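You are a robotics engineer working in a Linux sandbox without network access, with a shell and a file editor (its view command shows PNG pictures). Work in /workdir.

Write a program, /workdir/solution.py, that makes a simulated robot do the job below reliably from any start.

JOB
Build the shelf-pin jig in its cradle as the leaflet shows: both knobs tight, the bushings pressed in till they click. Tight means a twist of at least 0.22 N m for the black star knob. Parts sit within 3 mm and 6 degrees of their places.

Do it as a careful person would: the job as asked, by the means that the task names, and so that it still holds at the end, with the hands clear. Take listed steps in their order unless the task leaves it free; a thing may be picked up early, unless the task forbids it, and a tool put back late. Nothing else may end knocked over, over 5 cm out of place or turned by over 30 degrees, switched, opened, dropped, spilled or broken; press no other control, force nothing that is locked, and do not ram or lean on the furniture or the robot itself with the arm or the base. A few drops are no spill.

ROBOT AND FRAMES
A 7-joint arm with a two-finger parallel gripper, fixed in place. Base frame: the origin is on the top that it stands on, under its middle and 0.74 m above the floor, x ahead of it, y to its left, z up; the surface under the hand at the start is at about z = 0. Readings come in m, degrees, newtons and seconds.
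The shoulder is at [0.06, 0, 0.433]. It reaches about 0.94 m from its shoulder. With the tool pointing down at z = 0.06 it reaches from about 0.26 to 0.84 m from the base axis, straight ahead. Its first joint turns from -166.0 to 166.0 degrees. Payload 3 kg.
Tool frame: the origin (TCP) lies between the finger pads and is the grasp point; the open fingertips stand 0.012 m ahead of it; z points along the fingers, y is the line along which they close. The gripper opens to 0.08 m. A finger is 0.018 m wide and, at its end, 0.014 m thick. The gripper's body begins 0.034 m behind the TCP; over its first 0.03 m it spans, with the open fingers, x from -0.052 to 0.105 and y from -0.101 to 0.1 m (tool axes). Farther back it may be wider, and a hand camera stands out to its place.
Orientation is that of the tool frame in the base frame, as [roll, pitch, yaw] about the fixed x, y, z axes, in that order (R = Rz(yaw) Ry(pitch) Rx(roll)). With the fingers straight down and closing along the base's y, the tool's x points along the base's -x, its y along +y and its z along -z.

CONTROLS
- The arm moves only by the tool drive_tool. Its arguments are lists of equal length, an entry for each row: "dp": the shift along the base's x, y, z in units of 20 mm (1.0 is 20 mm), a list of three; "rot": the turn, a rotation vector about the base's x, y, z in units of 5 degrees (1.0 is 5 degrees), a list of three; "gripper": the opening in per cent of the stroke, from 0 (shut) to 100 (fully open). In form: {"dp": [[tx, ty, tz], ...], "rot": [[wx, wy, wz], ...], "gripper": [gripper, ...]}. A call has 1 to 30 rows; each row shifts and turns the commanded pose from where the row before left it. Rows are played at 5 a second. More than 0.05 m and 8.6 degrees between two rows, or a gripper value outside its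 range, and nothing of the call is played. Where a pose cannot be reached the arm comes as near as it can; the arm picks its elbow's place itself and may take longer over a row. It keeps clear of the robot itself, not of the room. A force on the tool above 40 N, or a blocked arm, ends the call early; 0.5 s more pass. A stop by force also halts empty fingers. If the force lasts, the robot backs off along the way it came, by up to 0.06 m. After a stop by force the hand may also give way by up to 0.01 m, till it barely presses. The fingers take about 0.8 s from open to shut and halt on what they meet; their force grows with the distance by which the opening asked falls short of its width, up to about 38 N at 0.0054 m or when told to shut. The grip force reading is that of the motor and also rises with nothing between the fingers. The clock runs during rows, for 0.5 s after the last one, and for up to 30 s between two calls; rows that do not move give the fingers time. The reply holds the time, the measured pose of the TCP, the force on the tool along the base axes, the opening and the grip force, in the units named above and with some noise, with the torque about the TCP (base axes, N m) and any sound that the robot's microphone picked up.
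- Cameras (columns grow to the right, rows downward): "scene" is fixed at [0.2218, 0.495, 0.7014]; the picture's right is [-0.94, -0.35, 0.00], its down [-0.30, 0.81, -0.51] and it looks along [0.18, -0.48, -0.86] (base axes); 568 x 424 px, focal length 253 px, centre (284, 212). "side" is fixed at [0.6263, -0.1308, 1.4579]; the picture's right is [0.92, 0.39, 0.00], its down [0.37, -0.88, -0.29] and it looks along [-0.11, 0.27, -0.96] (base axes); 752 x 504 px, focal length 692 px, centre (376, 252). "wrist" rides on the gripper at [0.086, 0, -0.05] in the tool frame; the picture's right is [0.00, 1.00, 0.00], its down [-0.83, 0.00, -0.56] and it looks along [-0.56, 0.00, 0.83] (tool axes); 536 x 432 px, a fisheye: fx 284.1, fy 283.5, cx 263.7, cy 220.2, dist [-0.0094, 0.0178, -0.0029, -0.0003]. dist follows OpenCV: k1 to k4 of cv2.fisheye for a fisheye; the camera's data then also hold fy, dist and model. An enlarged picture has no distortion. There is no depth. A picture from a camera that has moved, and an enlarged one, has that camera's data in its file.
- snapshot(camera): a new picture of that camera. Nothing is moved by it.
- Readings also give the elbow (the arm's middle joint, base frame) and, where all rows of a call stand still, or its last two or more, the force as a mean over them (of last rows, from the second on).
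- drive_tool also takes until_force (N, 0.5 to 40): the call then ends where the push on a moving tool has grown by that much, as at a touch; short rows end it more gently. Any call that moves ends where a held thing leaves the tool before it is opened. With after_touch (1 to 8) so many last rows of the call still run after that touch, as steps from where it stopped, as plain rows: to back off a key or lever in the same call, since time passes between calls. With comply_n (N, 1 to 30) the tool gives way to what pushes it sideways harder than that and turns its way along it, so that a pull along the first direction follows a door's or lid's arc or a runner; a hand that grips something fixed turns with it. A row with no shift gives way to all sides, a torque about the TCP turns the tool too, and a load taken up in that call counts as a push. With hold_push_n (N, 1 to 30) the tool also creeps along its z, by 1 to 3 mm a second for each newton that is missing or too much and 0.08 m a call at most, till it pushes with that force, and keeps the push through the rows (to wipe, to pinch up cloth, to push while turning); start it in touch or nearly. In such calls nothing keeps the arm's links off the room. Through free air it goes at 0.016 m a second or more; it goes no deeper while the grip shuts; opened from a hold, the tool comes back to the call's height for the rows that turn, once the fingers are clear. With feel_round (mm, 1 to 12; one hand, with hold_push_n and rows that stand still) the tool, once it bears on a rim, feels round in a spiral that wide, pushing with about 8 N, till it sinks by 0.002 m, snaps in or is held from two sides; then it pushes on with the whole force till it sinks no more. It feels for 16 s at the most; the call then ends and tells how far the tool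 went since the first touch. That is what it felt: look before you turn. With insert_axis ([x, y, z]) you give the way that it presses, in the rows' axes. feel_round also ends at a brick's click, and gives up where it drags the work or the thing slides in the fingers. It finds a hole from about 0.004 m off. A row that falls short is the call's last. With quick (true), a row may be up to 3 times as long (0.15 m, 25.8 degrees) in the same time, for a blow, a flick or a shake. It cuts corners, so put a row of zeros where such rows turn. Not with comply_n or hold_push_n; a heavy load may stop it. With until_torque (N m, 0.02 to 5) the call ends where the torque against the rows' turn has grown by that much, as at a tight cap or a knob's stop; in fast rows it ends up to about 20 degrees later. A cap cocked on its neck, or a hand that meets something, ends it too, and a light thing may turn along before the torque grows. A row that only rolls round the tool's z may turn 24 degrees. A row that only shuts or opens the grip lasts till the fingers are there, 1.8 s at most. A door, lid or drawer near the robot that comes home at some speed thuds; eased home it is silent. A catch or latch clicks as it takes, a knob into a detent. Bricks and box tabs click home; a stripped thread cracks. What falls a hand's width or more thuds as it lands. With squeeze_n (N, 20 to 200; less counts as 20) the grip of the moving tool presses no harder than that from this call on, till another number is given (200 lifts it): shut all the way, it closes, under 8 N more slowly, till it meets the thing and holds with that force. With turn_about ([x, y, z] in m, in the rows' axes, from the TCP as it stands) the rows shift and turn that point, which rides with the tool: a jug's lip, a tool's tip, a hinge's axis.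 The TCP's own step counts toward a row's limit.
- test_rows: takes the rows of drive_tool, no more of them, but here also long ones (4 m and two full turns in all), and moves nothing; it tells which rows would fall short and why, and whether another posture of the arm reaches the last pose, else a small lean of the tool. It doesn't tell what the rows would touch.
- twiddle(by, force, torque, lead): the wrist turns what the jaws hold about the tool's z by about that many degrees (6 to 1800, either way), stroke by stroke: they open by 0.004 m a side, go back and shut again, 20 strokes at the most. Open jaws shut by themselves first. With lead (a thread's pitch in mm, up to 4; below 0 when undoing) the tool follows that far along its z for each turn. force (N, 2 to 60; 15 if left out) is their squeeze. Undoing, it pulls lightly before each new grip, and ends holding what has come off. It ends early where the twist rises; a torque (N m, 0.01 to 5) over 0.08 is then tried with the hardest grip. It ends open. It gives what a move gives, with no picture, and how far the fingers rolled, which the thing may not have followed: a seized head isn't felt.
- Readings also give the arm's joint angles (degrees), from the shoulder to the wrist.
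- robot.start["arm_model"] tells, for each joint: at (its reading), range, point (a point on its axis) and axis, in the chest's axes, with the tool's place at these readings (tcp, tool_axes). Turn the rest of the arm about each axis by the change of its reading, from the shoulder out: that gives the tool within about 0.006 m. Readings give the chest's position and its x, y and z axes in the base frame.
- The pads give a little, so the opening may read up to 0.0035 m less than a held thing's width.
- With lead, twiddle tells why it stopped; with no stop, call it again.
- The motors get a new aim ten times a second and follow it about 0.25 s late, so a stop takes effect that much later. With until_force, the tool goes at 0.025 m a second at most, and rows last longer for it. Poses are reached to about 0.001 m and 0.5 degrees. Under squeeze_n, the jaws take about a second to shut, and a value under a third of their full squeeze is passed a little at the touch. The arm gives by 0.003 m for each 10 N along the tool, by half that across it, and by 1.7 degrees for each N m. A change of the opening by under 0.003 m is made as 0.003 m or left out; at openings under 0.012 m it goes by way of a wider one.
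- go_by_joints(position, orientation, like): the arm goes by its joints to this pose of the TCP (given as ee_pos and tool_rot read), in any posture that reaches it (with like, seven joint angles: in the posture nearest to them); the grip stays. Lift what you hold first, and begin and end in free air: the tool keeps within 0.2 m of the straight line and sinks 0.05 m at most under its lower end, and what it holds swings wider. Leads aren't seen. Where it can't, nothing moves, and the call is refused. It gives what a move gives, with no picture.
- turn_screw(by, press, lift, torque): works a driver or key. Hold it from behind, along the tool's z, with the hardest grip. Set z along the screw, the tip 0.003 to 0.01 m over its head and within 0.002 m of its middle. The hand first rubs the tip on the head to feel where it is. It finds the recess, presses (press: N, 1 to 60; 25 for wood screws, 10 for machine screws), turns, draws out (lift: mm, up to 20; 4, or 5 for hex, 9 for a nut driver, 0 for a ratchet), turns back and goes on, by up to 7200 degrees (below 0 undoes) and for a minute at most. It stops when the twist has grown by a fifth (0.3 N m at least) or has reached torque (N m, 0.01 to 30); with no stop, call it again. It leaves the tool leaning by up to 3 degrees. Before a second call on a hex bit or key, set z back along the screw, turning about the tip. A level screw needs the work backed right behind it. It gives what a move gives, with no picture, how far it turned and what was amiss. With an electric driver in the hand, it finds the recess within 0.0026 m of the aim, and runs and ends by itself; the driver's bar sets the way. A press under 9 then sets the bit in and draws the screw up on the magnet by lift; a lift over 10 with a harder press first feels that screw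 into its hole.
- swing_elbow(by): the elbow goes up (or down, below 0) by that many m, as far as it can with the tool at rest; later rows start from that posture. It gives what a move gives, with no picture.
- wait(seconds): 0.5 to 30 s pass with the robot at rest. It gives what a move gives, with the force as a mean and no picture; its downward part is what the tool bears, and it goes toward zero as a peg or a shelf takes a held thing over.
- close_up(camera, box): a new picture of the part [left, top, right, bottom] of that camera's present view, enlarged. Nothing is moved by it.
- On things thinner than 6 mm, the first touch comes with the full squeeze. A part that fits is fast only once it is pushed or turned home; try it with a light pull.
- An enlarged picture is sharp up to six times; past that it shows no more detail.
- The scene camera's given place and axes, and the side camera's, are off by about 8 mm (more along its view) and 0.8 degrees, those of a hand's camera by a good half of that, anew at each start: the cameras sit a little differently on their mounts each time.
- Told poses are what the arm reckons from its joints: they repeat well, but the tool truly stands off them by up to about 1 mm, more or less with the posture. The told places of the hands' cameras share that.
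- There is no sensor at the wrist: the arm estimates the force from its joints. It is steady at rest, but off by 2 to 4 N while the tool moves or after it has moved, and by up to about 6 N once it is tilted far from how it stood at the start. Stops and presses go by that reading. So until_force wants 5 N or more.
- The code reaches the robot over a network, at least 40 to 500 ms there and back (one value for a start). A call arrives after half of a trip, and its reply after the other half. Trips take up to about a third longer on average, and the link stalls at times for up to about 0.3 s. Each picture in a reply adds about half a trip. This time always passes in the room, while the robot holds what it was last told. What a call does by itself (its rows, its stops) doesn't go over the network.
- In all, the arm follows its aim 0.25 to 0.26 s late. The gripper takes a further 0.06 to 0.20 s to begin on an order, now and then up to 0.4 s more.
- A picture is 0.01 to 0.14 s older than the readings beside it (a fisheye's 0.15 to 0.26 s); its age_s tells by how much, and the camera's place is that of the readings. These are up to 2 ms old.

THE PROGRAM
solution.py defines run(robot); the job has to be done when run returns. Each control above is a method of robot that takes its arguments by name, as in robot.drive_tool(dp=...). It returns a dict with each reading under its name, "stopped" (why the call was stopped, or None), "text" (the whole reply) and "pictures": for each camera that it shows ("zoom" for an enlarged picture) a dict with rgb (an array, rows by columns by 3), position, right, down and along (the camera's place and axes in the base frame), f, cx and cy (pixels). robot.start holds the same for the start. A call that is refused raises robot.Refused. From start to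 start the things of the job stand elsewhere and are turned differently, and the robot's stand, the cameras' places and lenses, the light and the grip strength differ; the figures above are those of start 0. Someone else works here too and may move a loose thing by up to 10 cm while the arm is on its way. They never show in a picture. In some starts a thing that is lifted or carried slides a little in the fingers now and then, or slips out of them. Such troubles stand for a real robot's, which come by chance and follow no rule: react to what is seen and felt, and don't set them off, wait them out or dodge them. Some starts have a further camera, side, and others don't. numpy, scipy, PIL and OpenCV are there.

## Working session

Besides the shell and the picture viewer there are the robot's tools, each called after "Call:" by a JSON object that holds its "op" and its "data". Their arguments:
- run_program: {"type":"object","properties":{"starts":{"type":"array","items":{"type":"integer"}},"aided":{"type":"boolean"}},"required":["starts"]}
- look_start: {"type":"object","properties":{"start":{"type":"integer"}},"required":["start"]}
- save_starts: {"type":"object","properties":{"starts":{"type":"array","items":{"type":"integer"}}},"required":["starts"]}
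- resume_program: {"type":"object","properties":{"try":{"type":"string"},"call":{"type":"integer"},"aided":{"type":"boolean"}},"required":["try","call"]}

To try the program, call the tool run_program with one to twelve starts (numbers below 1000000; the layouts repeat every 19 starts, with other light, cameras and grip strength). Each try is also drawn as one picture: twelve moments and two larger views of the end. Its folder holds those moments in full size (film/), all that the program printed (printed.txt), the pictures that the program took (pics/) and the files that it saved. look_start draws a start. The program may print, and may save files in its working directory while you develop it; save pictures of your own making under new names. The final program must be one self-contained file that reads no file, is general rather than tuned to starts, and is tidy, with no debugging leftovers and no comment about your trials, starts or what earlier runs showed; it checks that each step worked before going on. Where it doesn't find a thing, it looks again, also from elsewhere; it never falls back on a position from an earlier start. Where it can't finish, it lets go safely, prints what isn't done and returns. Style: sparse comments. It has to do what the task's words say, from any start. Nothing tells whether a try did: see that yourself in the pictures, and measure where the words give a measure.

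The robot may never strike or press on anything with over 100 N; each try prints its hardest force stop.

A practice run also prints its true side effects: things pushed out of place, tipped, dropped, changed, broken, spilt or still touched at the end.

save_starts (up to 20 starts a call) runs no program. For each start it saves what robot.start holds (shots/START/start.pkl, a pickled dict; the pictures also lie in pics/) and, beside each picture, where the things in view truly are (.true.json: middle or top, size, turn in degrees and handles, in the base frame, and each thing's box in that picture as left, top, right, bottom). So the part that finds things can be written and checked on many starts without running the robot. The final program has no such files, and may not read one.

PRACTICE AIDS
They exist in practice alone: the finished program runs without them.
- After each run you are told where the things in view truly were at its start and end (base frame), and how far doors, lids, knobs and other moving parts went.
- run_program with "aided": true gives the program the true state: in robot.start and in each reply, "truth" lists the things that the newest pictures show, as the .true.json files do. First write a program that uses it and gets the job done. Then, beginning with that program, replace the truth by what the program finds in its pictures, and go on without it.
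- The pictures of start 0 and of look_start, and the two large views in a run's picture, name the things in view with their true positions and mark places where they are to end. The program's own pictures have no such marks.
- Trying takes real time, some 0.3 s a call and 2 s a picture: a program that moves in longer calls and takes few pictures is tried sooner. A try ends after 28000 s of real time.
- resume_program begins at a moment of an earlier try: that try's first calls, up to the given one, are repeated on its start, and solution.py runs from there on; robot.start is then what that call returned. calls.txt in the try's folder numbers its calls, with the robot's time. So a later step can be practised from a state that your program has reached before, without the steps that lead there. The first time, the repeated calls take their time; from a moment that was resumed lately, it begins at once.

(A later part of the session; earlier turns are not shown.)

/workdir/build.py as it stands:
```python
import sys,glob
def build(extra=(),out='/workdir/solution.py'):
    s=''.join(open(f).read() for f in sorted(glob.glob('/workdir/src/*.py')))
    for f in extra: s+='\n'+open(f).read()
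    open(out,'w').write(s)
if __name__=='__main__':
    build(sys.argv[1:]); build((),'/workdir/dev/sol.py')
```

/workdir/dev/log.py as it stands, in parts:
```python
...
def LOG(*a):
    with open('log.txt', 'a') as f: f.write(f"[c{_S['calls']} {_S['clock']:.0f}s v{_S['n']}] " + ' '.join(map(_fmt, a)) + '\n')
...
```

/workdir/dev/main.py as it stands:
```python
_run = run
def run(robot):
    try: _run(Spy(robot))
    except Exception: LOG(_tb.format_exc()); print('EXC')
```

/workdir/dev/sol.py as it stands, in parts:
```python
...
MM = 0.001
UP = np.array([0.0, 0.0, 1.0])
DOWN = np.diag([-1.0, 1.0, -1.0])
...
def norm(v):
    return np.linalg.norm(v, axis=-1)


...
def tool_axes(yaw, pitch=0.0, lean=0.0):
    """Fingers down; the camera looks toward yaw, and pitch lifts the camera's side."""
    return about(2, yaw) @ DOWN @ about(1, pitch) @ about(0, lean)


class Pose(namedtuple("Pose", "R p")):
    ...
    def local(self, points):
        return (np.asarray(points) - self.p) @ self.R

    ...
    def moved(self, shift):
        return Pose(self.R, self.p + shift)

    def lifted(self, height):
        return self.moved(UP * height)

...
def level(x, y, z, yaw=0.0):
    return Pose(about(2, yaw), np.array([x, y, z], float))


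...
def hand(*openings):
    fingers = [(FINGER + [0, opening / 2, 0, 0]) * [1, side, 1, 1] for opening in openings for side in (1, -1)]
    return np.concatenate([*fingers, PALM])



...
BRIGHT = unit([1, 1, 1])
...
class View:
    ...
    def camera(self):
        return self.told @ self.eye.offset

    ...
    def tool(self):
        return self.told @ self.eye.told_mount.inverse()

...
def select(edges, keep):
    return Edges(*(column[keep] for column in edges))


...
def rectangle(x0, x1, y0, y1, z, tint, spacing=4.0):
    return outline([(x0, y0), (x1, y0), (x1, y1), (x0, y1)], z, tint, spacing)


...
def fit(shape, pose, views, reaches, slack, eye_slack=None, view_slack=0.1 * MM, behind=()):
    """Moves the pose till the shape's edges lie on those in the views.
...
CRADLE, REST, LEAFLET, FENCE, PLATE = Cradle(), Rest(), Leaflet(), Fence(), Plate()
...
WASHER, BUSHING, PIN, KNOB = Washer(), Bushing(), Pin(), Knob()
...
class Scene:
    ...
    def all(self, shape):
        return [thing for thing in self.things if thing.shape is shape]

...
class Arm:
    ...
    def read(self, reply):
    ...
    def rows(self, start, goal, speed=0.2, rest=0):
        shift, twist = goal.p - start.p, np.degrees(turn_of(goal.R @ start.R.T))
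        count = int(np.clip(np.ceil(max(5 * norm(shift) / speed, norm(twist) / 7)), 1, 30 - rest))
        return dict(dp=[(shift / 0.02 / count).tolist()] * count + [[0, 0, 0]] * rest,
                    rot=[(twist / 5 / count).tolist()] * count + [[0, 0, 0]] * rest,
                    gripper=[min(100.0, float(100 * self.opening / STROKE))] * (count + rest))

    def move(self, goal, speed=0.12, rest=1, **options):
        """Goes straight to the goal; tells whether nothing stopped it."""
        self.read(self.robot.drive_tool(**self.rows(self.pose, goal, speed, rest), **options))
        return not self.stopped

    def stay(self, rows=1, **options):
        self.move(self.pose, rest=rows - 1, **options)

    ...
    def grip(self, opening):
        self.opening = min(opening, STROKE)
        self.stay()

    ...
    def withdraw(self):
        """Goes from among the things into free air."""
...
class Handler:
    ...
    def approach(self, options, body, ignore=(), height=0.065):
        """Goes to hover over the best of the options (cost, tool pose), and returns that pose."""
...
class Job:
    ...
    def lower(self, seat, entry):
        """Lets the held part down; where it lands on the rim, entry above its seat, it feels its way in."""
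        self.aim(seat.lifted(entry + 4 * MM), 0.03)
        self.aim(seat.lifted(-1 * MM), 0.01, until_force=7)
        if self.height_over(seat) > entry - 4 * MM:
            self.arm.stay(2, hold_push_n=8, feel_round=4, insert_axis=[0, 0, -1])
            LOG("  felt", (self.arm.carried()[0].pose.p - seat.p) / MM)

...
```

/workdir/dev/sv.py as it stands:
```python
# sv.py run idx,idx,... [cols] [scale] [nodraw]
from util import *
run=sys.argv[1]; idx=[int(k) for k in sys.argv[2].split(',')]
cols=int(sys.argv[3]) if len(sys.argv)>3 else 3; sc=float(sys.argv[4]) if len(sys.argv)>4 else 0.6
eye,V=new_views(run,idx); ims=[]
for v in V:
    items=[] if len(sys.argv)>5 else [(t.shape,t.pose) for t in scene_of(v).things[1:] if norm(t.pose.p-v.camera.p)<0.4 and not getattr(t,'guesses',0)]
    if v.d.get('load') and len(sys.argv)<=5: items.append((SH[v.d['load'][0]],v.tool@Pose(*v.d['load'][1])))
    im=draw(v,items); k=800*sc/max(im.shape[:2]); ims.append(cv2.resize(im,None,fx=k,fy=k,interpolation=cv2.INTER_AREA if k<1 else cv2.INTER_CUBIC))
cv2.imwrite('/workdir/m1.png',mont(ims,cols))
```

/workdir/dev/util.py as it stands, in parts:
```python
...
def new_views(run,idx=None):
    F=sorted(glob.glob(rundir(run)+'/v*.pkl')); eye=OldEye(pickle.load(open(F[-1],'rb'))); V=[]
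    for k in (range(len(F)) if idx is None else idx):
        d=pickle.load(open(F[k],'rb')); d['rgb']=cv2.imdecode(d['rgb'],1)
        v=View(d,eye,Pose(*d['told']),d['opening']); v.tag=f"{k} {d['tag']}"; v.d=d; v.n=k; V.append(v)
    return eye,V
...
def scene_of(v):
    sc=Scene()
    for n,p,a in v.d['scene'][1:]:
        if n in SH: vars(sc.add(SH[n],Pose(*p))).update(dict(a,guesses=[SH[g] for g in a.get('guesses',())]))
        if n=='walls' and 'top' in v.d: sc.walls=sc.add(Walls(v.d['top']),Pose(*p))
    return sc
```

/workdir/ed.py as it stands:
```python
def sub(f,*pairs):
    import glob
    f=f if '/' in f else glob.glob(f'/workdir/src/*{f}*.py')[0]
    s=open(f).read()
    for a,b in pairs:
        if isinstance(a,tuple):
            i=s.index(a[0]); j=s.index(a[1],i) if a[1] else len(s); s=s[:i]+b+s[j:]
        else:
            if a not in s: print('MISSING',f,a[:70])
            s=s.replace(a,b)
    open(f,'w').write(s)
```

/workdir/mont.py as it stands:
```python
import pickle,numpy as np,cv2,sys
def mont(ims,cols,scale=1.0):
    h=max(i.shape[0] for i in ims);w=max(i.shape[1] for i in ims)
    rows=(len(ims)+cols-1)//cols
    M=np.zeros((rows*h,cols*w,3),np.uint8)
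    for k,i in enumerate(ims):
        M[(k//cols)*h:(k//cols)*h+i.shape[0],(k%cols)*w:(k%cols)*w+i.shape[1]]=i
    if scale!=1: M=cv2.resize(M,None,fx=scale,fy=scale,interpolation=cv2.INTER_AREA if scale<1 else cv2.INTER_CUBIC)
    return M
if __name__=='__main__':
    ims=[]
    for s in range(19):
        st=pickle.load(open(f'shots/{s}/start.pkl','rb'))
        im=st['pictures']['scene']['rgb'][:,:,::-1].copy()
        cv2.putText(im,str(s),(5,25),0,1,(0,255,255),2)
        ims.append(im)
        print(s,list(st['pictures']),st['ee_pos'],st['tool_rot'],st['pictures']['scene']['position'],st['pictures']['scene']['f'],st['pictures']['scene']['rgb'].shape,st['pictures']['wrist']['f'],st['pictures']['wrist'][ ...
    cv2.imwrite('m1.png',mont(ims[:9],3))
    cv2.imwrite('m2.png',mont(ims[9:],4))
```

```bash
cd /workdir/dev && cat > t10.py <<'EOF'
from util import *
class Sub(Shape):
    def __init__(s,base,f): s.base=base; s.f=f
    def visible(s,c):
        e=s.base.visible(c); return select(e,s.f(e))
def offs(shape,pose,v,groups,reach=1.5):
    out=[]
    for name,f in groups:
        g=fit(Sub(shape,f),pose,[v],[reach,.7],[2,2,0,0,0,0],view_slack=0); d=pose.local(g.pose.p)/MM
        out.append(f"{name} {d[0]:.2f},{d[1]:.2f}({g.score:.2f})")
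    print(v.n,'cam',np.round(pose.local(v.camera.p)*1000),*out)
if __name__=='__main__':
  PG=[('holes',lambda e:(abs(e.point[:,0])<.1)&(abs(e.point[:,1])<.028)),('sh',lambda e:(abs(e.point[:,0])>.1)&(abs(e.point[:,0])<.13)&(abs(e.point[:,1])<.028)),('front',lambda e:e.point[:,1]<-.0285),('back',lambda e:e.point[:,1]>.0285)]
  FG=[('tips',lambda e:e.point[:,2]>.039),('front',lambda e:e.point[:,1]<-.01),('back',lambda e:e.point[:,1]>.01)]
  eye,V=new_views('015_start18')
  for idx,k,z in (([39,41,42],42,.018),([46,48],52,.044)):
    p=scene_of(V[k]).all(PLATE)[0].pose; p=level(*p.p[:2],z,p.yaw)
    for i in idx: offs(PLATE,p,V[i],PG)
  v=V[43]; offs(PLATE,v.tool@Pose(DOWN,np.array([0,0,.007])),v,PG)
  p=scene_of(V[52]).all(FENCE)[0].pose
  for i in (35,37): offs(FENCE,p,V[i],FG)
EOF
python3 t10.py
```

```text
39 cam [ 166. -113.  223.] holes -0.06,-0.15(0.94) sh -0.04,0.32(0.92) front -0.00,0.75(0.81) back -0.00,0.85(0.85)
41 cam [-113. -166.  223.] holes 0.10,0.22(0.92) sh -0.26,0.79(0.97) front -0.00,0.97(0.83) back 0.00,1.32(0.88)
42 cam [-88.   1. 123.] holes 0.00,-0.48(0.85) sh 0.00,0.00(0.00) front -0.00,0.49(0.82) back -0.00,0.81(0.79)
46 cam [-96. 115. 262.] holes 0.35,-0.90(0.73) sh 0.02,-0.96(0.44) front 0.00,0.29(0.80) back 0.00,0.15(0.84)
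48 cam [116.  94. 262.] holes -0.10,-0.73(0.83) sh -0.04,-0.52(0.39) front -0.00,0.30(0.90) back -0.00,0.39(0.80)
43 cam [-89.   3.  57.] holes -0.16,-1.19(0.70) sh 0.00,0.00(0.00) front -0.00,-0.26(0.81) back 0.00,-0.86(0.78)
35 cam [ 53. 139. 261.] tips 0.16,-0.80(0.65) front -0.00,-0.51(0.85) back -0.00,0.41(0.93)
37 cam [-141.   52.  262.] tips -0.09,-0.86(0.77) front -0.00,-0.86(0.82) back -0.00,0.03(0.90)
```

```bash
cd /workdir && python3 - <<'EOF'
from ed import sub
sub('d_shapes',('[(-118, 19), (118, 19)]','[(-118, 18), (118, 18)]'),('[(x, -16) for','[(x, -17) for'),('(80, -16)','(80, -17)'),('rectangle(-139.5, 139.5, -10.5, 10.5, 13, BRIGHT)','rectangle(-140, 140, -11, 11, 12.5, BRIGHT)'))
sub('h_handling',('[2, 0.3, 2, small, 4, 8 * small]','[2, 1, 2, small, 4, 8 * small]'),('[1, 0.3, 1, small / 4, 4, 4 * small]','[1, 1, 1, small / 4, 4, 4 * small]'))
sub('i_job',('level(0, -19 * MM, 19 * MM)','level(0, -18 * MM, 19 * MM)'),('level(0, 0, 3 * MM, yaw)','level(0, 0, 7 * MM, yaw)'),('self.lower(seat, 15 * MM)','self.lower(seat.lifted(6 * MM), 9 * MM)'))
EOF
cd dev; python3 resume.py 015_start18 54 3
```

```text
call 186
```

Call:
{"op": "resume_program", "data": {"try": "015_start18", "call": 185}}

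```text
start 18: the program ran to its end; ended at 989 s after 347 calls; force stops 2, the hardest at 81 N; side effects: none; picture: runs/016_start18/film.png
truly, at the start (base frame, m): studded maple fence middle [0.435, 0.002, 0.027], turned 55.0 degrees; blue guide plate middle [0.171, -0.259, 0.018], turned -26.0 degrees; red index pin middle [0.691, 0.175, 0.018], turned -50.0 degrees; white nylon washer middle [0.299, -0.19, 0.029], turned -125.0 degrees; white nylon washer middle [0.344, -0.221, 0.029], turned -125.0 degrees; steel drill bushing middle [0.609, 0.106, 0.011], turned 113.0 degrees; steel drill bushing middle [0.332, 0.198, 0.011], turned -103.0 degrees; steel drill bushing middle [0.687, 0.355, 0.011], turned -133.0 degrees; steel drill bushing middle [0.335, 0.131, 0.011], turned 31.0 degrees; steel drill bushing middle [0.439, 0.243, 0.011], turned -52.0 degrees; black star knob middle [0.222, 0.13, 0.011], turned -152.0 degrees; black star knob middle [0.389, 0.068, 0.023], turned 4.0 degrees; knob holder middle [0.262, -0.164, 0.017], turned -125.0 degrees; jig leaflet middle [0.676, -0.071, 0.133], turned -133.0 degrees; plate rest middle [0.171, -0.259, 0.006], turned -116.0 degrees
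truly, at the end (base frame, m): studded maple fence middle [0.408, 0.068, 0.039], turned 50.0 degrees; blue guide plate middle [0.394, 0.079, 0.044], turned -130.0 degrees; red index pin middle [0.33, 0.028, 0.055], turned -85.0 degrees; white nylon washer middle [0.485, 0.158, 0.053], turned -55.0 degrees; white nylon washer middle [0.333, -0.023, 0.053], turned -28.0 degrees; steel drill bushing middle [0.433, 0.152, 0.051], turned 137.0 degrees; steel drill bushing middle [0.371, 0.078, 0.051], turned -123.0 degrees; steel drill bushing middle [0.351, 0.054, 0.049], turned -175.0 degrees; steel drill bushing middle [0.392, 0.103, 0.049], turned 90.0 degrees; steel drill bushing middle [0.412, 0.127, 0.051], turned -112.0 degrees; black star knob middle [0.483, 0.159, 0.067], turned -176.0 degrees; black star knob middle [0.333, -0.023, 0.067], turned -78.0 degrees; knob holder middle [0.262, -0.164, 0.017], turned -125.0 degrees; jig leaflet middle [0.676, -0.071, 0.133], turned -133.0 degrees; plate rest middle [0.171, -0.259, 0.006], turned -116.0 degrees; bushing holder middle [0.568, 0.286, 0.009], turned -130.0 degrees
```

```bash
cd /workdir && grep -v "gone\|recognised\|grasp\|last look\|bring\|drive_tool {'until_force': [67]}" runs/016_start18/log.txt | sed 's/yaw [-0-9.]* //; s/stopped in row/row/; s/the force on the tool changed by as much as was aske//' | awk '!/in hand/ || (++n%2==0)' | cut -c1-270 | head -c 9000
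```

```text
[c7 268s v1]   aim [ 0.75  0.5  -0.11] [ 0.08 -0.24  0.34] [ 0.3 -0.7  0.7]
[c10 269s v3] target [-0.82  0.87  0.06] 0.3215
[c11 270s v3]   aim [ 0.07 -0.11 -0.  ] [ 0.13  0.13 -0.2 ] [ 1.7 -0.6 -0.4]
[c12 273s v3]   aim [ 0.27 -0.11  0.5 ] [ 0.13  0.13 -0.2 ] [0.4 0.1 0.8]
[c17 278s v4] confirm [ 0.38 -0.47 -0.3 ] 0.3969 0.739
[c17 278s v4] DONE washer 1
[c32 296s v9] gripped 20.7 [-0.18  0.16  7.49] tilt 179.1
[c36 300s v10] in hand [ 0.05 -0.33  6.96] tilt 179.4 score 0.75 [ 0.01 -0.   -1.  ] 20.7
[c43 309s v11]   aim [0.24 0.52 0.34] [-0.18  0.19  0.25] [ 0.3 -0.3  1.1]
[c46 310s v13] target [-1.27 -0.48  0.05] 0.2872
[c47 311s v13]   aim [-0.28 -0.65  0.17] [-0.16  0.1   0.31] [ 0.5 -0.7  1.1]
[c48 314s v13]   aim [-0.54  0.   -0.14] [ 0.25 -0.19 -0.2 ] [0.6 1.4 0.3]
[c53 319s v14] confirm [-0.57 -0.03  0.58] 0.08075 0.7717
[c53 319s v14] DONE washer 2
[c68 338s v19] gripped 33.3 [0.89 0.1  9.64] tilt 179.5
[c73 344s v20] in hand [ 0.65 -1.39  9.96] tilt 179.8 score 0.58 [-0. -0. -1.] 33.3
[c80 353s v21]   aim [ 0.   -0.02  0.14] [-0.03  0.09  0.26] [0.  0.2 0.8]
[c83 354s v23] target [-1.56  0.43  0.05] 0.3766
[c84 356s v23]   aim [-0.18  0.06 -0.22] [ 0.09 -0.23 -0.21] [ 0.2 -0.3  1. ]
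[c85 358s v23]   aim [-0.15  0.21  7.77] [-0.22  0.16 -0.21] [ 1.3 -0.3  1.7]
[c86 424s v23]    twiddle {'by': 1200, 'torque': 0.35, 'lead': 1.25, 'force': 20} [484.6 158.2  81.1] F [ 0.3 -0.2  2.2] w 51.6  [fingers rolled: 1200.0; strokes: 7]
[c87 487s v23]    twiddle {'by': 1200, 'torque': 0.35, 'lead': 1.25, 'force': 20} [486.1 157.1  78. ] F [-1.   1.  -0.2] w 51.6  [fingers rolled: 910.0; strokes: 6]
[c88 522s v23]    twiddle {'by': 1200, 'torque': 0.35, 'lead': 1.25, 'force': 20} [485.7 158.3  77.5] F [0.8 0.1 0.1] w 51.3 the twist at the wrist rose to the torque asked for [fingers rolled: 190.0; strokes: 4]
[c93 526s v24] confirm [ 0.52 -0.85 -0.84] 0.675 0.4212
[c93 526s v24] DONE knob 1
[c108 544s v29] gripped 33.3 [-0.02  0.02  9.32] tilt 179.1
[c112 547s v30] in hand [ 1.09 -1.44  9.09] tilt 179.4 score 0.53 [-0.01 -0.   -1.  ] 33.3
[c117 554s v31]   aim [-0.02  0.11 -0.3 ] [-0.04  0.08  0.08] [0.  0.4 1.1]
[c120 555s v33] target [-1.56 -0.35  0.07] 0.4651
[c121 556s v33]   aim [-0.18  0.1   0.38] [-0.08 -0.28 -0.07] [1.2 0.3 1.4]
[c122 558s v33]   aim [0.45 0.19 8.08] [-0.12  0.17  0.03] [ 2.   0.6 -4.5]
[c123 624s v33]    twiddle {'by': 1200, 'torque': 0.35, 'lead': 1.25, 'force': 20} [333.7 -22.1  82.3] F [-0.5  0.3  0.7] w 51.3  [fingers rolled: 1010.0; strokes: 7]
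[c124 688s v33]    twiddle {'by': 1200, 'torque': 0.35, 'lead': 1.25, 'force': 20} [331.9 -22.6  79.5] F [ 0.2 -0.5  0.8] w 51.3  [fingers rolled: 900.0; strokes: 6]
[c125 736s v33]    twiddle {'by': 1200, 'torque': 0.35, 'lead': 1.25, 'force': 20} [332.5 -23.6  79.2] F [ 0.  -1.  -1.1] w 51.3 the twist at the wrist rose to the torque asked for [fingers rolled: 319.0; strokes: 6]
[c130 741s v34] confirm [ 0.03  0.23 -1.86] 0.4291 0.4099
[c130 741s v34] DONE knob 2
[c145 759s v39] gripped 18.3 [ 0.02 -0.08 13.06] tilt 179.8
[c149 762s v40] in hand [-0.52 -0.35 12.66] tilt 179.3 score 0.74 [ 0.01 -0.   -1.  ] 18.3
[c155 769s v41]   aim [-0.03 -0.31  0.13] [ 0.06 -0.12 -0.07] [-0.2 -0.9  0.4]
[c158 770s v43] target [-0.84  1.08  0.05] 0.6112
[c159 771s v43]   aim [-0.52  0.57 -0.34] [0.07 0.   0.32] [1.2 0.5 1.2]
[c160 774s v43]   aim [ 0.78 -0.1   0.46] [-0.21  0.43 -0.08] [0.2 1.6 1.3]
[c161 777s v43]    drive_tool {'until_force': 28} [434.3 152.1  63.6] F [-0.7  1.  -0.1] w 18.3 row 10: the force on the tool changed by as much as was ask 
[c161 777s v43]   aim [ 0.93  0.21 10.96] [ 0.28 -0.24 -0.18] [-0.7  1.  -0.1]
[c166 782s v44] confirm [ 0.27 -0.02  0.35] 0.1512 0.7547
[c166 782s v44] DONE bushing 1
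[c181 799s v49] gripped 18.3 [ 0.6   0.6  12.28] tilt 179.7
[c185 802s v50] in hand [ 0.43 -0.4  12.25] tilt 179.8 score 0.74 [ 0. -0. -1.] 18.3
[c190 807s v51]   aim [-0.22  0.52  0.26] [0.04 0.15 0.13] [0.5 0.  1.5]
[c193 808s v53] target [-1.84  0.68 -0.  ] 0.6724
[c194 810s v53]   aim [-0.32 -0.9  -0.19] [ 0.1  -0.23 -0.01] [ 1.3 -1.7 -0.1]
[c195 813s v53]   aim [ 0.08 -0.2   0.71] [ 0.1  -0.23 -0.01] [ 0.2 -0.4  2.6]
[c196 816s v53]    drive_tool {'until_force': 28} [412.8 125.9  62.9] F [ 0.  -0.4  1.3] w 18.3 row 10: the force on the tool changed by as much as was ask 
[c196 816s v53]   aim [ 0.42 -0.13 10.81] [-0.03 -0.41 -0.11] [ 0.  -0.4  1.3]
[c197 817s v53]    drive_tool  [412.6 126.   62.8] F [ 0.5  0.  -0.2] w 19.5 row 1: the force on the tool passed its limit at 40 N (the  
[c201 821s v54] confirm [ 0.13 -0.04 -0.09] 0.4087 0.736
[c201 821s v54] DONE bushing 2
[c218 844s v59] gripped 18.3 [-0.1  -0.32 14.29] tilt 179.6
[c222 847s v60] in hand [-0.44 -0.32 13.83] tilt 179.5 score 0.80 [ 0.01 -0.   -1.  ] 18.3
[c227 853s v61]   aim [-0.22 -0.73  0.27] [-0.14  0.24  0.13] [-0.3  0.9 -0.3]
[c230 854s v63] target [-0.73  1.35  0.01] 0.6173
[c231 856s v63]   aim [-0.5   0.62 -0.45] [-0.08 -0.15 -0.29] [-0.4 -0.6  0.7]
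[c232 858s v63]   aim [ 1.1  -0.48  0.55] [-0.08 -0.15 -0.29] [ 1.3 -1.6 -0.3]
[c233 861s v63]    drive_tool {'until_force': 28} [392.8 103.2  62.5] F [-1.1 -1.5  2.5] w 18.6 row 10: the force on the tool changed by as much as was ask [heard: snap]
[c233 861s v63]   aim [0.61 0.06 8.65] [ 0.06 -0.18 -0.19] [-1.1 -1.5  2.5]
[c238 866s v64] confirm [ 0.16 -0.29 -0.83] 0.3353 0.7453
[c238 866s v64] DONE bushing 3
[c253 883s v69] gripped 18.6 [ 0.1   0.04 13.49] tilt 179.6
[c257 886s v70] in hand [ 0.5  -0.36 12.71] tilt 179.4 score 0.75 [ 0.01 -0.01 -1.  ] 18.6
[c262 892s v71]   aim [-0.18 -0.24  0.3 ] [-0.17  0.01 -0.27] [ 0.6 -0.4  0.6]
[c265 893s v73] target [-0.7   1.53  0.12] 0.6766
[c266 895s v73]   aim [ 0.25  0.6  -0.93] [ 0.03 -0.14  0.03] [-0.3 -0.4 -0.1]
[c267 897s v73]   aim [-0.25 -0.18  0.87] [ 0.13 -0.16  0.03] [0.8 0.3 0.3]
[c268 899s v73]    drive_tool {'until_force': 28} [371.9  78.7  63. ] F [-1.1  0.8  0.2] w 18.6 row 5: the force on the tool passed its limit at 81 N (the  
[c268 899s v73]   aim [ 0.15 -0.58 10.17] [ 0.13 -0.16  0.03] [-1.1  0.8  0.2]
[c273 904s v74] confirm [-0.31 -0.23 -0.5 ] 0.6356 0.7585
[c273 904s v74] DONE bushing 4
[c289 924s v79] gripped 18.3 [-0.31  0.47 14.16] tilt 179.7
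[c293 928s v80] in hand [-1.1  -0.35 13.59] tilt 179.6 score 0.74 [ 0.01 -0.   -1.  ] 18.3
[c300 936s v81]   aim [-0.51  0.75 -0.09] [-0.14 -0.04  0.03] [ 0.2 -0.2  0.3]
[c303 938s v83] target [-2.35 -0.53  0.04] 0.6861
[c304 939s v83]   aim [ 0.53 -0.69 -0.1 ] [-0.12  0.01 -0.  ] [0.3 0.  0.9]
[c305 942s v83]   aim [0.15 0.59 0.7 ] [0.24 0.36 0.  ] [ 0.3 -0.3 -0.5]
[c306 945s v83]    drive_tool {'until_force': 28} [350.6  53.4  62.4] F [ 0.3 -0.8  2.7] w 18.3 row 9:  [heard: snap]
[c306 945s v83]   aim [0.19 0.27 8.69] [ 0.14 -0.24  0.1 ] [ 0.3 -0.8  2.7]
[c311 949s v84] confirm [ 0.02  0.21 -0.85] 0.2592 0.703
[c311 949s v84] DONE bushing 5
[c327 968s v89] gripped 14.4 [-0.06 -0.36  8.59] tilt 179.0
[c331 972s v90] in hand [-0.1  -0.42  8.52] tilt 179.7 score 0.51 [ 0.  0. -1.] 14.4
[c337 979s v91]   aim [ 0.09  0.49 -0.52] [ 0.06  0.01 -0.27] [-0.7 -0.2  1.5]
[c340 980s v93] target [-2.1  -0.12  0.19] 0.7701
[c341 981s v93]   aim [-0.57 -0.15  0.46] [ 0.06 -0.27 -0.14] [ 2.1 -0.1  1.3]
[c342 984s v93]   aim [ 0.57 -0.5   0.47] [-0.21  0.15  0.25] [0.2 0.6 1. ]
[c347 989s v94] confirm [ 0.41 -0.11 -0.86] 0.2397 0.4006
[c347 989s v94] DONE the index pin
```

```bash
cd /workdir && sed -i 's/(r\[.stopped.\] or ..)\[:70\]/(r["stopped"] or "")[:200].replace("the force on the tool changed by as much as was asked", "asked")/' dev/log.py && grep -n "c19[5-8] \|c26[7-9] " runs/016_start18/moves.txt | cut -c1-260; grep -i "81 N\|40 N" runs/016_start18/calls.txt | cut -c1-400; tail -3 runs/016_start18/calls.txt | cut -c1-200;  cd dev; python3 sv.py 016_start18 23,63,93 3 0.6 n
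```

```text
130:[c195 813s] drive_tool {'until_force': 6} [412.5 125.8  62.8] F [ 0.2 -0.4  2.6] w 18.3 stopped in row 11: the force on the tool changed by as much as was ask  rot [-179.8, -0.2, 79.4] T [0.12, 0.19, 0.0] q [21.5, 31.8, 4.0, 151.8, 27.8, -3.9, 97.7]
131:[c196 816s] drive_tool {'until_force': 28} [412.8 125.9  62.9] F [ 0.  -0.4  1.3] w 18.3 stopped in row 10: the force on the tool changed by as much as was ask  rot [-180.0, -0.1, 79.3] T [0.11, 0.06, 0.04] q [21.7, 31.9, 3.9, 151.8, 28.1, -4.2, 97.6]
132:[c197 817s] drive_tool  [412.6 126.   62.8] F [ 0.5  0.  -0.2] w 19.5 stopped in row 1: the force on the tool passed its limit at 40 N (the   rot [180.0, -0.1, 79.4] T [0.06, 0.12, 0.07] q [21.8, 31.8, 3.9, 151.8, 28.2, -4.1, 97.6]
133:[c198 819s] drive_tool  [413.  126.6 102.9] F [-0.3  1.  -2.5] w 26.4   rot [180.0, -0.2, 79.3] T [-0.05, 0.03, 0.02] q [28.1, 23.2, -2.0, 155.1, 28.1, 1.9, 98.9]
178:[c267 897s] drive_tool {'until_force': 6} [371.5  79.1  63.7] F [0.8 0.3 0.3] w 18.6   rot [-179.3, -0.2, -100.9] T [0.0, 0.16, 0.0] q [23.3, 32.1, -16.2, 159.0, -37.4, -13.3, -32.8]
179:[c268 899s] drive_tool {'until_force': 28} [371.9  78.7  63. ] F [-1.1  0.8  0.2] w 18.6 stopped in row 5: the force on the tool passed its limit at 81 N (the   rot [-179.3, -0.2, -100.9] T [-0.04, 0.06, -0.06] q [23.2, 32.3, -16.2, 158.9, -37.5, -13.4, -3
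180:[c269 901s] drive_tool  [371.9  78.7  62.6] F [ 0.6 -0.3  0.2] w 26.4   rot [-179.3, -0.3, -100.9] T [0.12, 0.11, 0.03] q [23.2, 32.3, -16.2, 158.8, -37.4, -13.4, -32.9]
530 988.0 s drive_tool
531 988.8 s drive_tool
532 989.0 s close_up
```

View /workdir/m1.png

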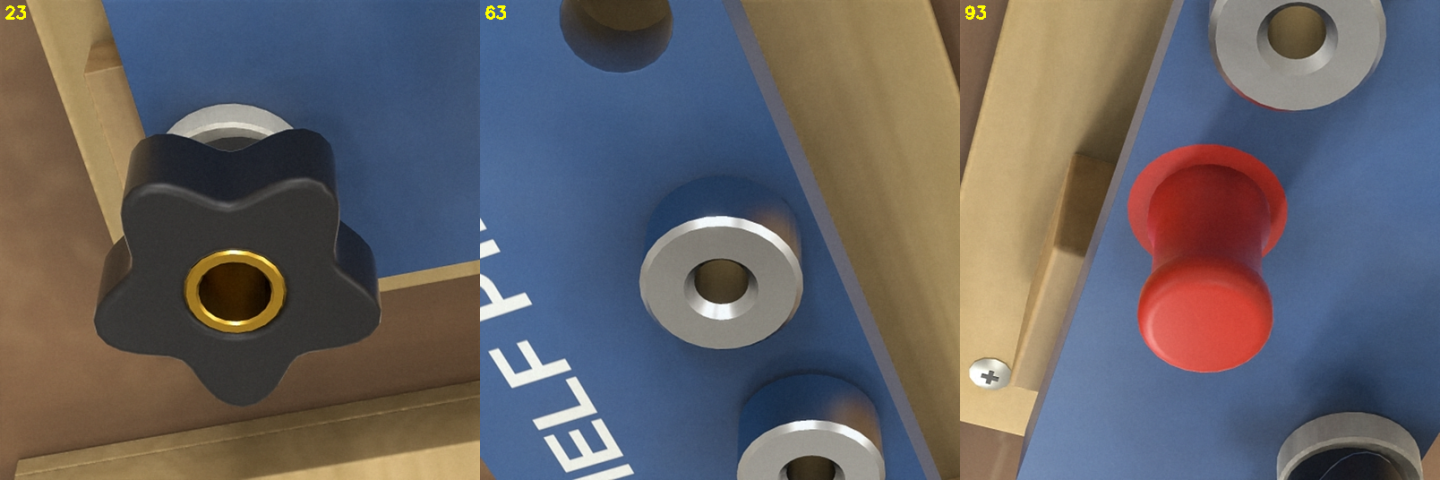

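```bash
cd /workdir && cat > dev/x1.py <<'EOF'
def run(robot):
    j = Job(robot); a = j.arm; sc = j.scene
    def over(p, yaws, op):
        a.withdraw(); a.grip(op)
        return j.handler.approach([(0, Pose(tool_axes(y), p)) for y in yaws], hand(op), [t for t in sc.things if norm(t.pose.p - p) < 0.025 and t.shape is not PLATE])
    B = sc.all(BUSHING)
    for b in (B[0], B[1], B[3]):
        t = over(np.r_[b.pose.p[:2], 0.051 + 0.0155], range(0, 360, 15), 0.028); a.move(t, 0.025, until_force=7); a.grip(0); z = a.pose.p[2]
        a.move(t.lifted(-0.014), 0.006, until_force=30); LOG('press', (a.pose.p[2] - z) * 1000, a.width); a.grip(0.028)
    for p, sp in ((sc.all(PLATE)[0].pose([0, 0.017, 0.006]), 0.01), (sc.all(PLATE)[0].pose([0.02, 0.017, 0.006]), 0.025), (np.array([0.32, 0.3, 0]), 0.025)):
        for op in (0.02, 0.03):
            t = over(p + UP * 0.03, [sc.all(PLATE)[0].pose.yaw + 90, sc.all(PLATE)[0].pose.yaw - 90], op); a.move(t); a.move(t.lifted(-0.03), sp, until_force=7)
    pin = sc.all(PIN)[0]
    t = over(np.r_[pin.pose.p[:2], 0.055 + 0.0115], range(0, 360, 15), 0.026); a.move(t, 0.025, until_force=7); a.grip(0)
    for off in ([2, 0, 0], [0, -3, 0]):
        a.move(t.lifted(0.02), 0.02); u = t.moved(np.array(off) * MM); a.move(u.lifted(0.017)); a.move(u, 0.01, until_force=7)
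        a.stay(2, hold_push_n=8, feel_round=4, insert_axis=[0, 0, -1]); LOG('felt', (a.pose.p - t.p) / MM)
    a.grip(0.026)
    k = sc.all(KNOB)[0]
    t = over(np.r_[k.pose.p[:2], 0.078], range(0, 360, 15), 0.05); a.move(t, 0.025, until_force=7)
    a.read(a.robot.twiddle(by=30, torque=0.35, force=20)); a.opening = 0; a.stay(3)
    def roll(d):
        r = a.robot.drive_tool(**a.rows(a.pose, a.pose @ level(0, 0, 0, d), 0.1, 2)); a.read(r); return f"{a.pose.yaw:.1f}:{r['wrist_torque'][2]}"
    LOG('w', a.width, [roll(3) for _ in range(8)]); LOG([roll(-3) for _ in range(14)])
EOF
cd dev; python3 resume.py 016_start18 93 0 /workdir/dev/x1.py
```

```text
call 347
```

Call:
{"op": "resume_program", "data": {"try": "016_start18", "call": 531}}

```text
start 18: the program ran to its end; ended at 1180 s after 118 calls; force stops 2, the hardest at 81 N; side effects: pin jig knob is still touched; picture: runs/017_start18/film.png
truly, at the start (base frame, m): studded maple fence middle [0.435, 0.002, 0.027], turned 55.0 degrees; blue guide plate middle [0.171, -0.259, 0.018], turned -26.0 degrees; red index pin middle [0.691, 0.175, 0.018], turned -50.0 degrees; white nylon washer middle [0.299, -0.19, 0.029], turned -125.0 degrees; white nylon washer middle [0.344, -0.221, 0.029], turned -125.0 degrees; steel drill bushing middle [0.609, 0.106, 0.011], turned 113.0 degrees; steel drill bushing middle [0.332, 0.198, 0.011], turned -103.0 degrees; steel drill bushing middle [0.687, 0.355, 0.011], turned -133.0 degrees; steel drill bushing middle [0.335, 0.131, 0.011], turned 31.0 degrees; steel drill bushing middle [0.439, 0.243, 0.011], turned -52.0 degrees; black star knob middle [0.222, 0.13, 0.011], turned -152.0 degrees; black star knob middle [0.389, 0.068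, 0.023], turned 4.0 degrees; knob holder middle [0.262, -0.164, 0.017], turned -125.0 degrees; jig leaflet middle [0.676, -0.071, 0.133], turned -133.0 degrees; plate rest middle [0.171, -0.259, 0.006], turned -116.0 degrees
truly, at the end (base frame, m): studded maple fence middle [0.409, 0.068, 0.039], turned 50.0 degrees; blue guide plate middle [0.395, 0.079, 0.044], turned -130.0 degrees; red index pin middle [0.331, 0.028, 0.055], turned -86.0 degrees; white nylon washer middle [0.485, 0.157, 0.053], turned -55.0 degrees; steel drill bushing middle [0.433, 0.151, 0.049], turned 137.0 degrees; steel drill bushing middle [0.372, 0.078, 0.051], turned -125.0 degrees; steel drill bushing middle [0.351, 0.053, 0.049], turned -175.0 degrees; steel drill bushing middle [0.392, 0.102, 0.049], turned 90.0 degrees; steel drill bushing middle [0.413, 0.127, 0.049], turned -111.0 degrees; black star knob middle [0.483, 0.158, 0.067], turned -153.0 degrees; black star knob middle [0.333, -0.024, 0.067], turned -78.0 degrees; bushing holder middle [0.568, 0.286, 0.009], turned -130.0 degrees; jig leaflet middle [0.676, -0.071, 0.133], turned -133.0 degrees; knob holder middle [0.262, -0.164, 0.017], turned -125.0 degrees
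```

```bash
cd /workdir && cut -c1-420 runs/017_start18/log.txt
```

```text
[c8 1002s v0]    drive_tool {'until_force': 30} [434.  152.   62.5] F [-1.5 -1.7  2.5] w 18.3 stopped in row 13: asked; the commanded pose now lies on the row's line, as far along as the tool got [heard: snap]
[c8 1002s v0] press -4.3 0.0183
[c17 1016s v0]    drive_tool {'until_force': 30} [412.4 127.4  62.5] F [ 0.4 -0.1  1.1] w 18.3 stopped in row 13: asked; the commanded pose now lies on the row's line, as far along as the tool got 
[c17 1016s v0] press -3.5 0.0183
[c18 1017s v0]    drive_tool  [412.5 127.4  62.5] F [-0.4 -0.1  0.5] w 28.5  [heard: snap]
[c26 1030s v0]    drive_tool {'until_force': 30} [373.5  78.3  63.9] F [-0.1  1.4  1.8] w 18.3 stopped in row 13: asked; the commanded pose now lies on the row's line, as far along as the tool got 
[c26 1030s v0] press -1.8 0.0183
[c34 1041s v0]    drive_tool {'until_force': 7} [410.1  67.6  62.7] F [-0.5  0.5  0.6] w 20.4 stopped in row 12: asked; the commanded pose now lies on the row's line, as far along as the tool got 
[c41 1050s v0]    drive_tool {'until_force': 7} [408.9  67.6  62.4] F [0.6 0.6 0.2] w 30.3 stopped in row 12: asked; the commanded pose now lies on the row's line, as far along as the tool got 
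[c48 1058s v0]    drive_tool {'until_force': 7} [397.1  52.4  62.4] F [-2.2 -0.7  2.5] w 20.1 stopped in row 6: asked; the commanded pose now lies on the row's line, as far along as the tool got 
[c55 1066s v0]    drive_tool {'until_force': 7} [396.4  52.4  62.4] F [ 0.9  1.  -0.1] w 30.3 stopped in row 5: asked; the commanded pose now lies on the row's line, as far along as the tool got 
[c62 1075s v0]    drive_tool {'until_force': 7} [320.4 300.   12.5] F [-0.3 -0.3  0.9] w 20.4 stopped in row 6: asked; the commanded pose now lies on the row's line, as far along as the tool got 
[c69 1083s v0]    drive_tool {'until_force': 7} [320.4 300.7  12.7] F [0.7 0.3 0.7] w 30.3 stopped in row 6: asked; the commanded pose now lies on the row's line, as far along as the tool got 
[c82 1111s v0]    drive_tool {'hold_push_n': 8, 'feel_round': 4, 'insert_axis': [0, 0, -1]} [328.1  28.   64.7] F [ 2.2 -0.1  1.5] w 14.7 stopped in row 2: it sank and bears again, or is held from two sides; the commanded pose is now the measured one [the tool went since the first touch: [-0.0032, 0.0001, -0.0005]]
[c82 1111s v0] felt [-1.99  0.42 -1.8 ]
[c85 1116s v0]    drive_tool {'until_force': 7} [329.9  24.1  77.1] F [1.8 0.2 1.3] w 14.7 stopped in row 6: asked; the commanded pose now lies on the row's line, as far along as the tool got 
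[c86 1123s v0]    drive_tool {'hold_push_n': 8, 'feel_round': 4, 'insert_axis': [0, 0, -1]} [329.9  27.   64.3] F [ 1.  -1.8 -0.5] w 14.7 stopped in row 2: it sank and bears again, or is held from two sides; the commanded pose is now the measured one [the tool went since the first touch: [0.0001, 0.003, -0.0126]]
[c86 1123s v0] felt [-0.19 -0.58 -2.2 ]
[c95 1151s v0]    twiddle {'by': 30, 'torque': 0.35, 'force': 20} [485.6 159.1  77.3] F [ 0.2 -0.6 -0.9] w 53.1  [fingers rolled: 30.0; strokes: 2]
[c104 1163s v0] w 0.0339 [134.0:-0.01; 130.8:0.12; 128.2:0.19; 125.4:0.33; 122.6:0.37; 119.6:0.46; 116.4:0.35; 113.2:0.33]
[c118 1180s v0] [115.4:-0.24; 118.5:-0.13; 121.4:-0.21; 124.1:-0.5; 127.3:-0.34; 130.3:-0.41; 133.4:-0.33; 136.4:-0.31; 139.3:-0.21; 142.6:-0.07; 145.5:-0.08; 148.7:-0.05; 151.8:-0.16; 154.8:-0.22]
```

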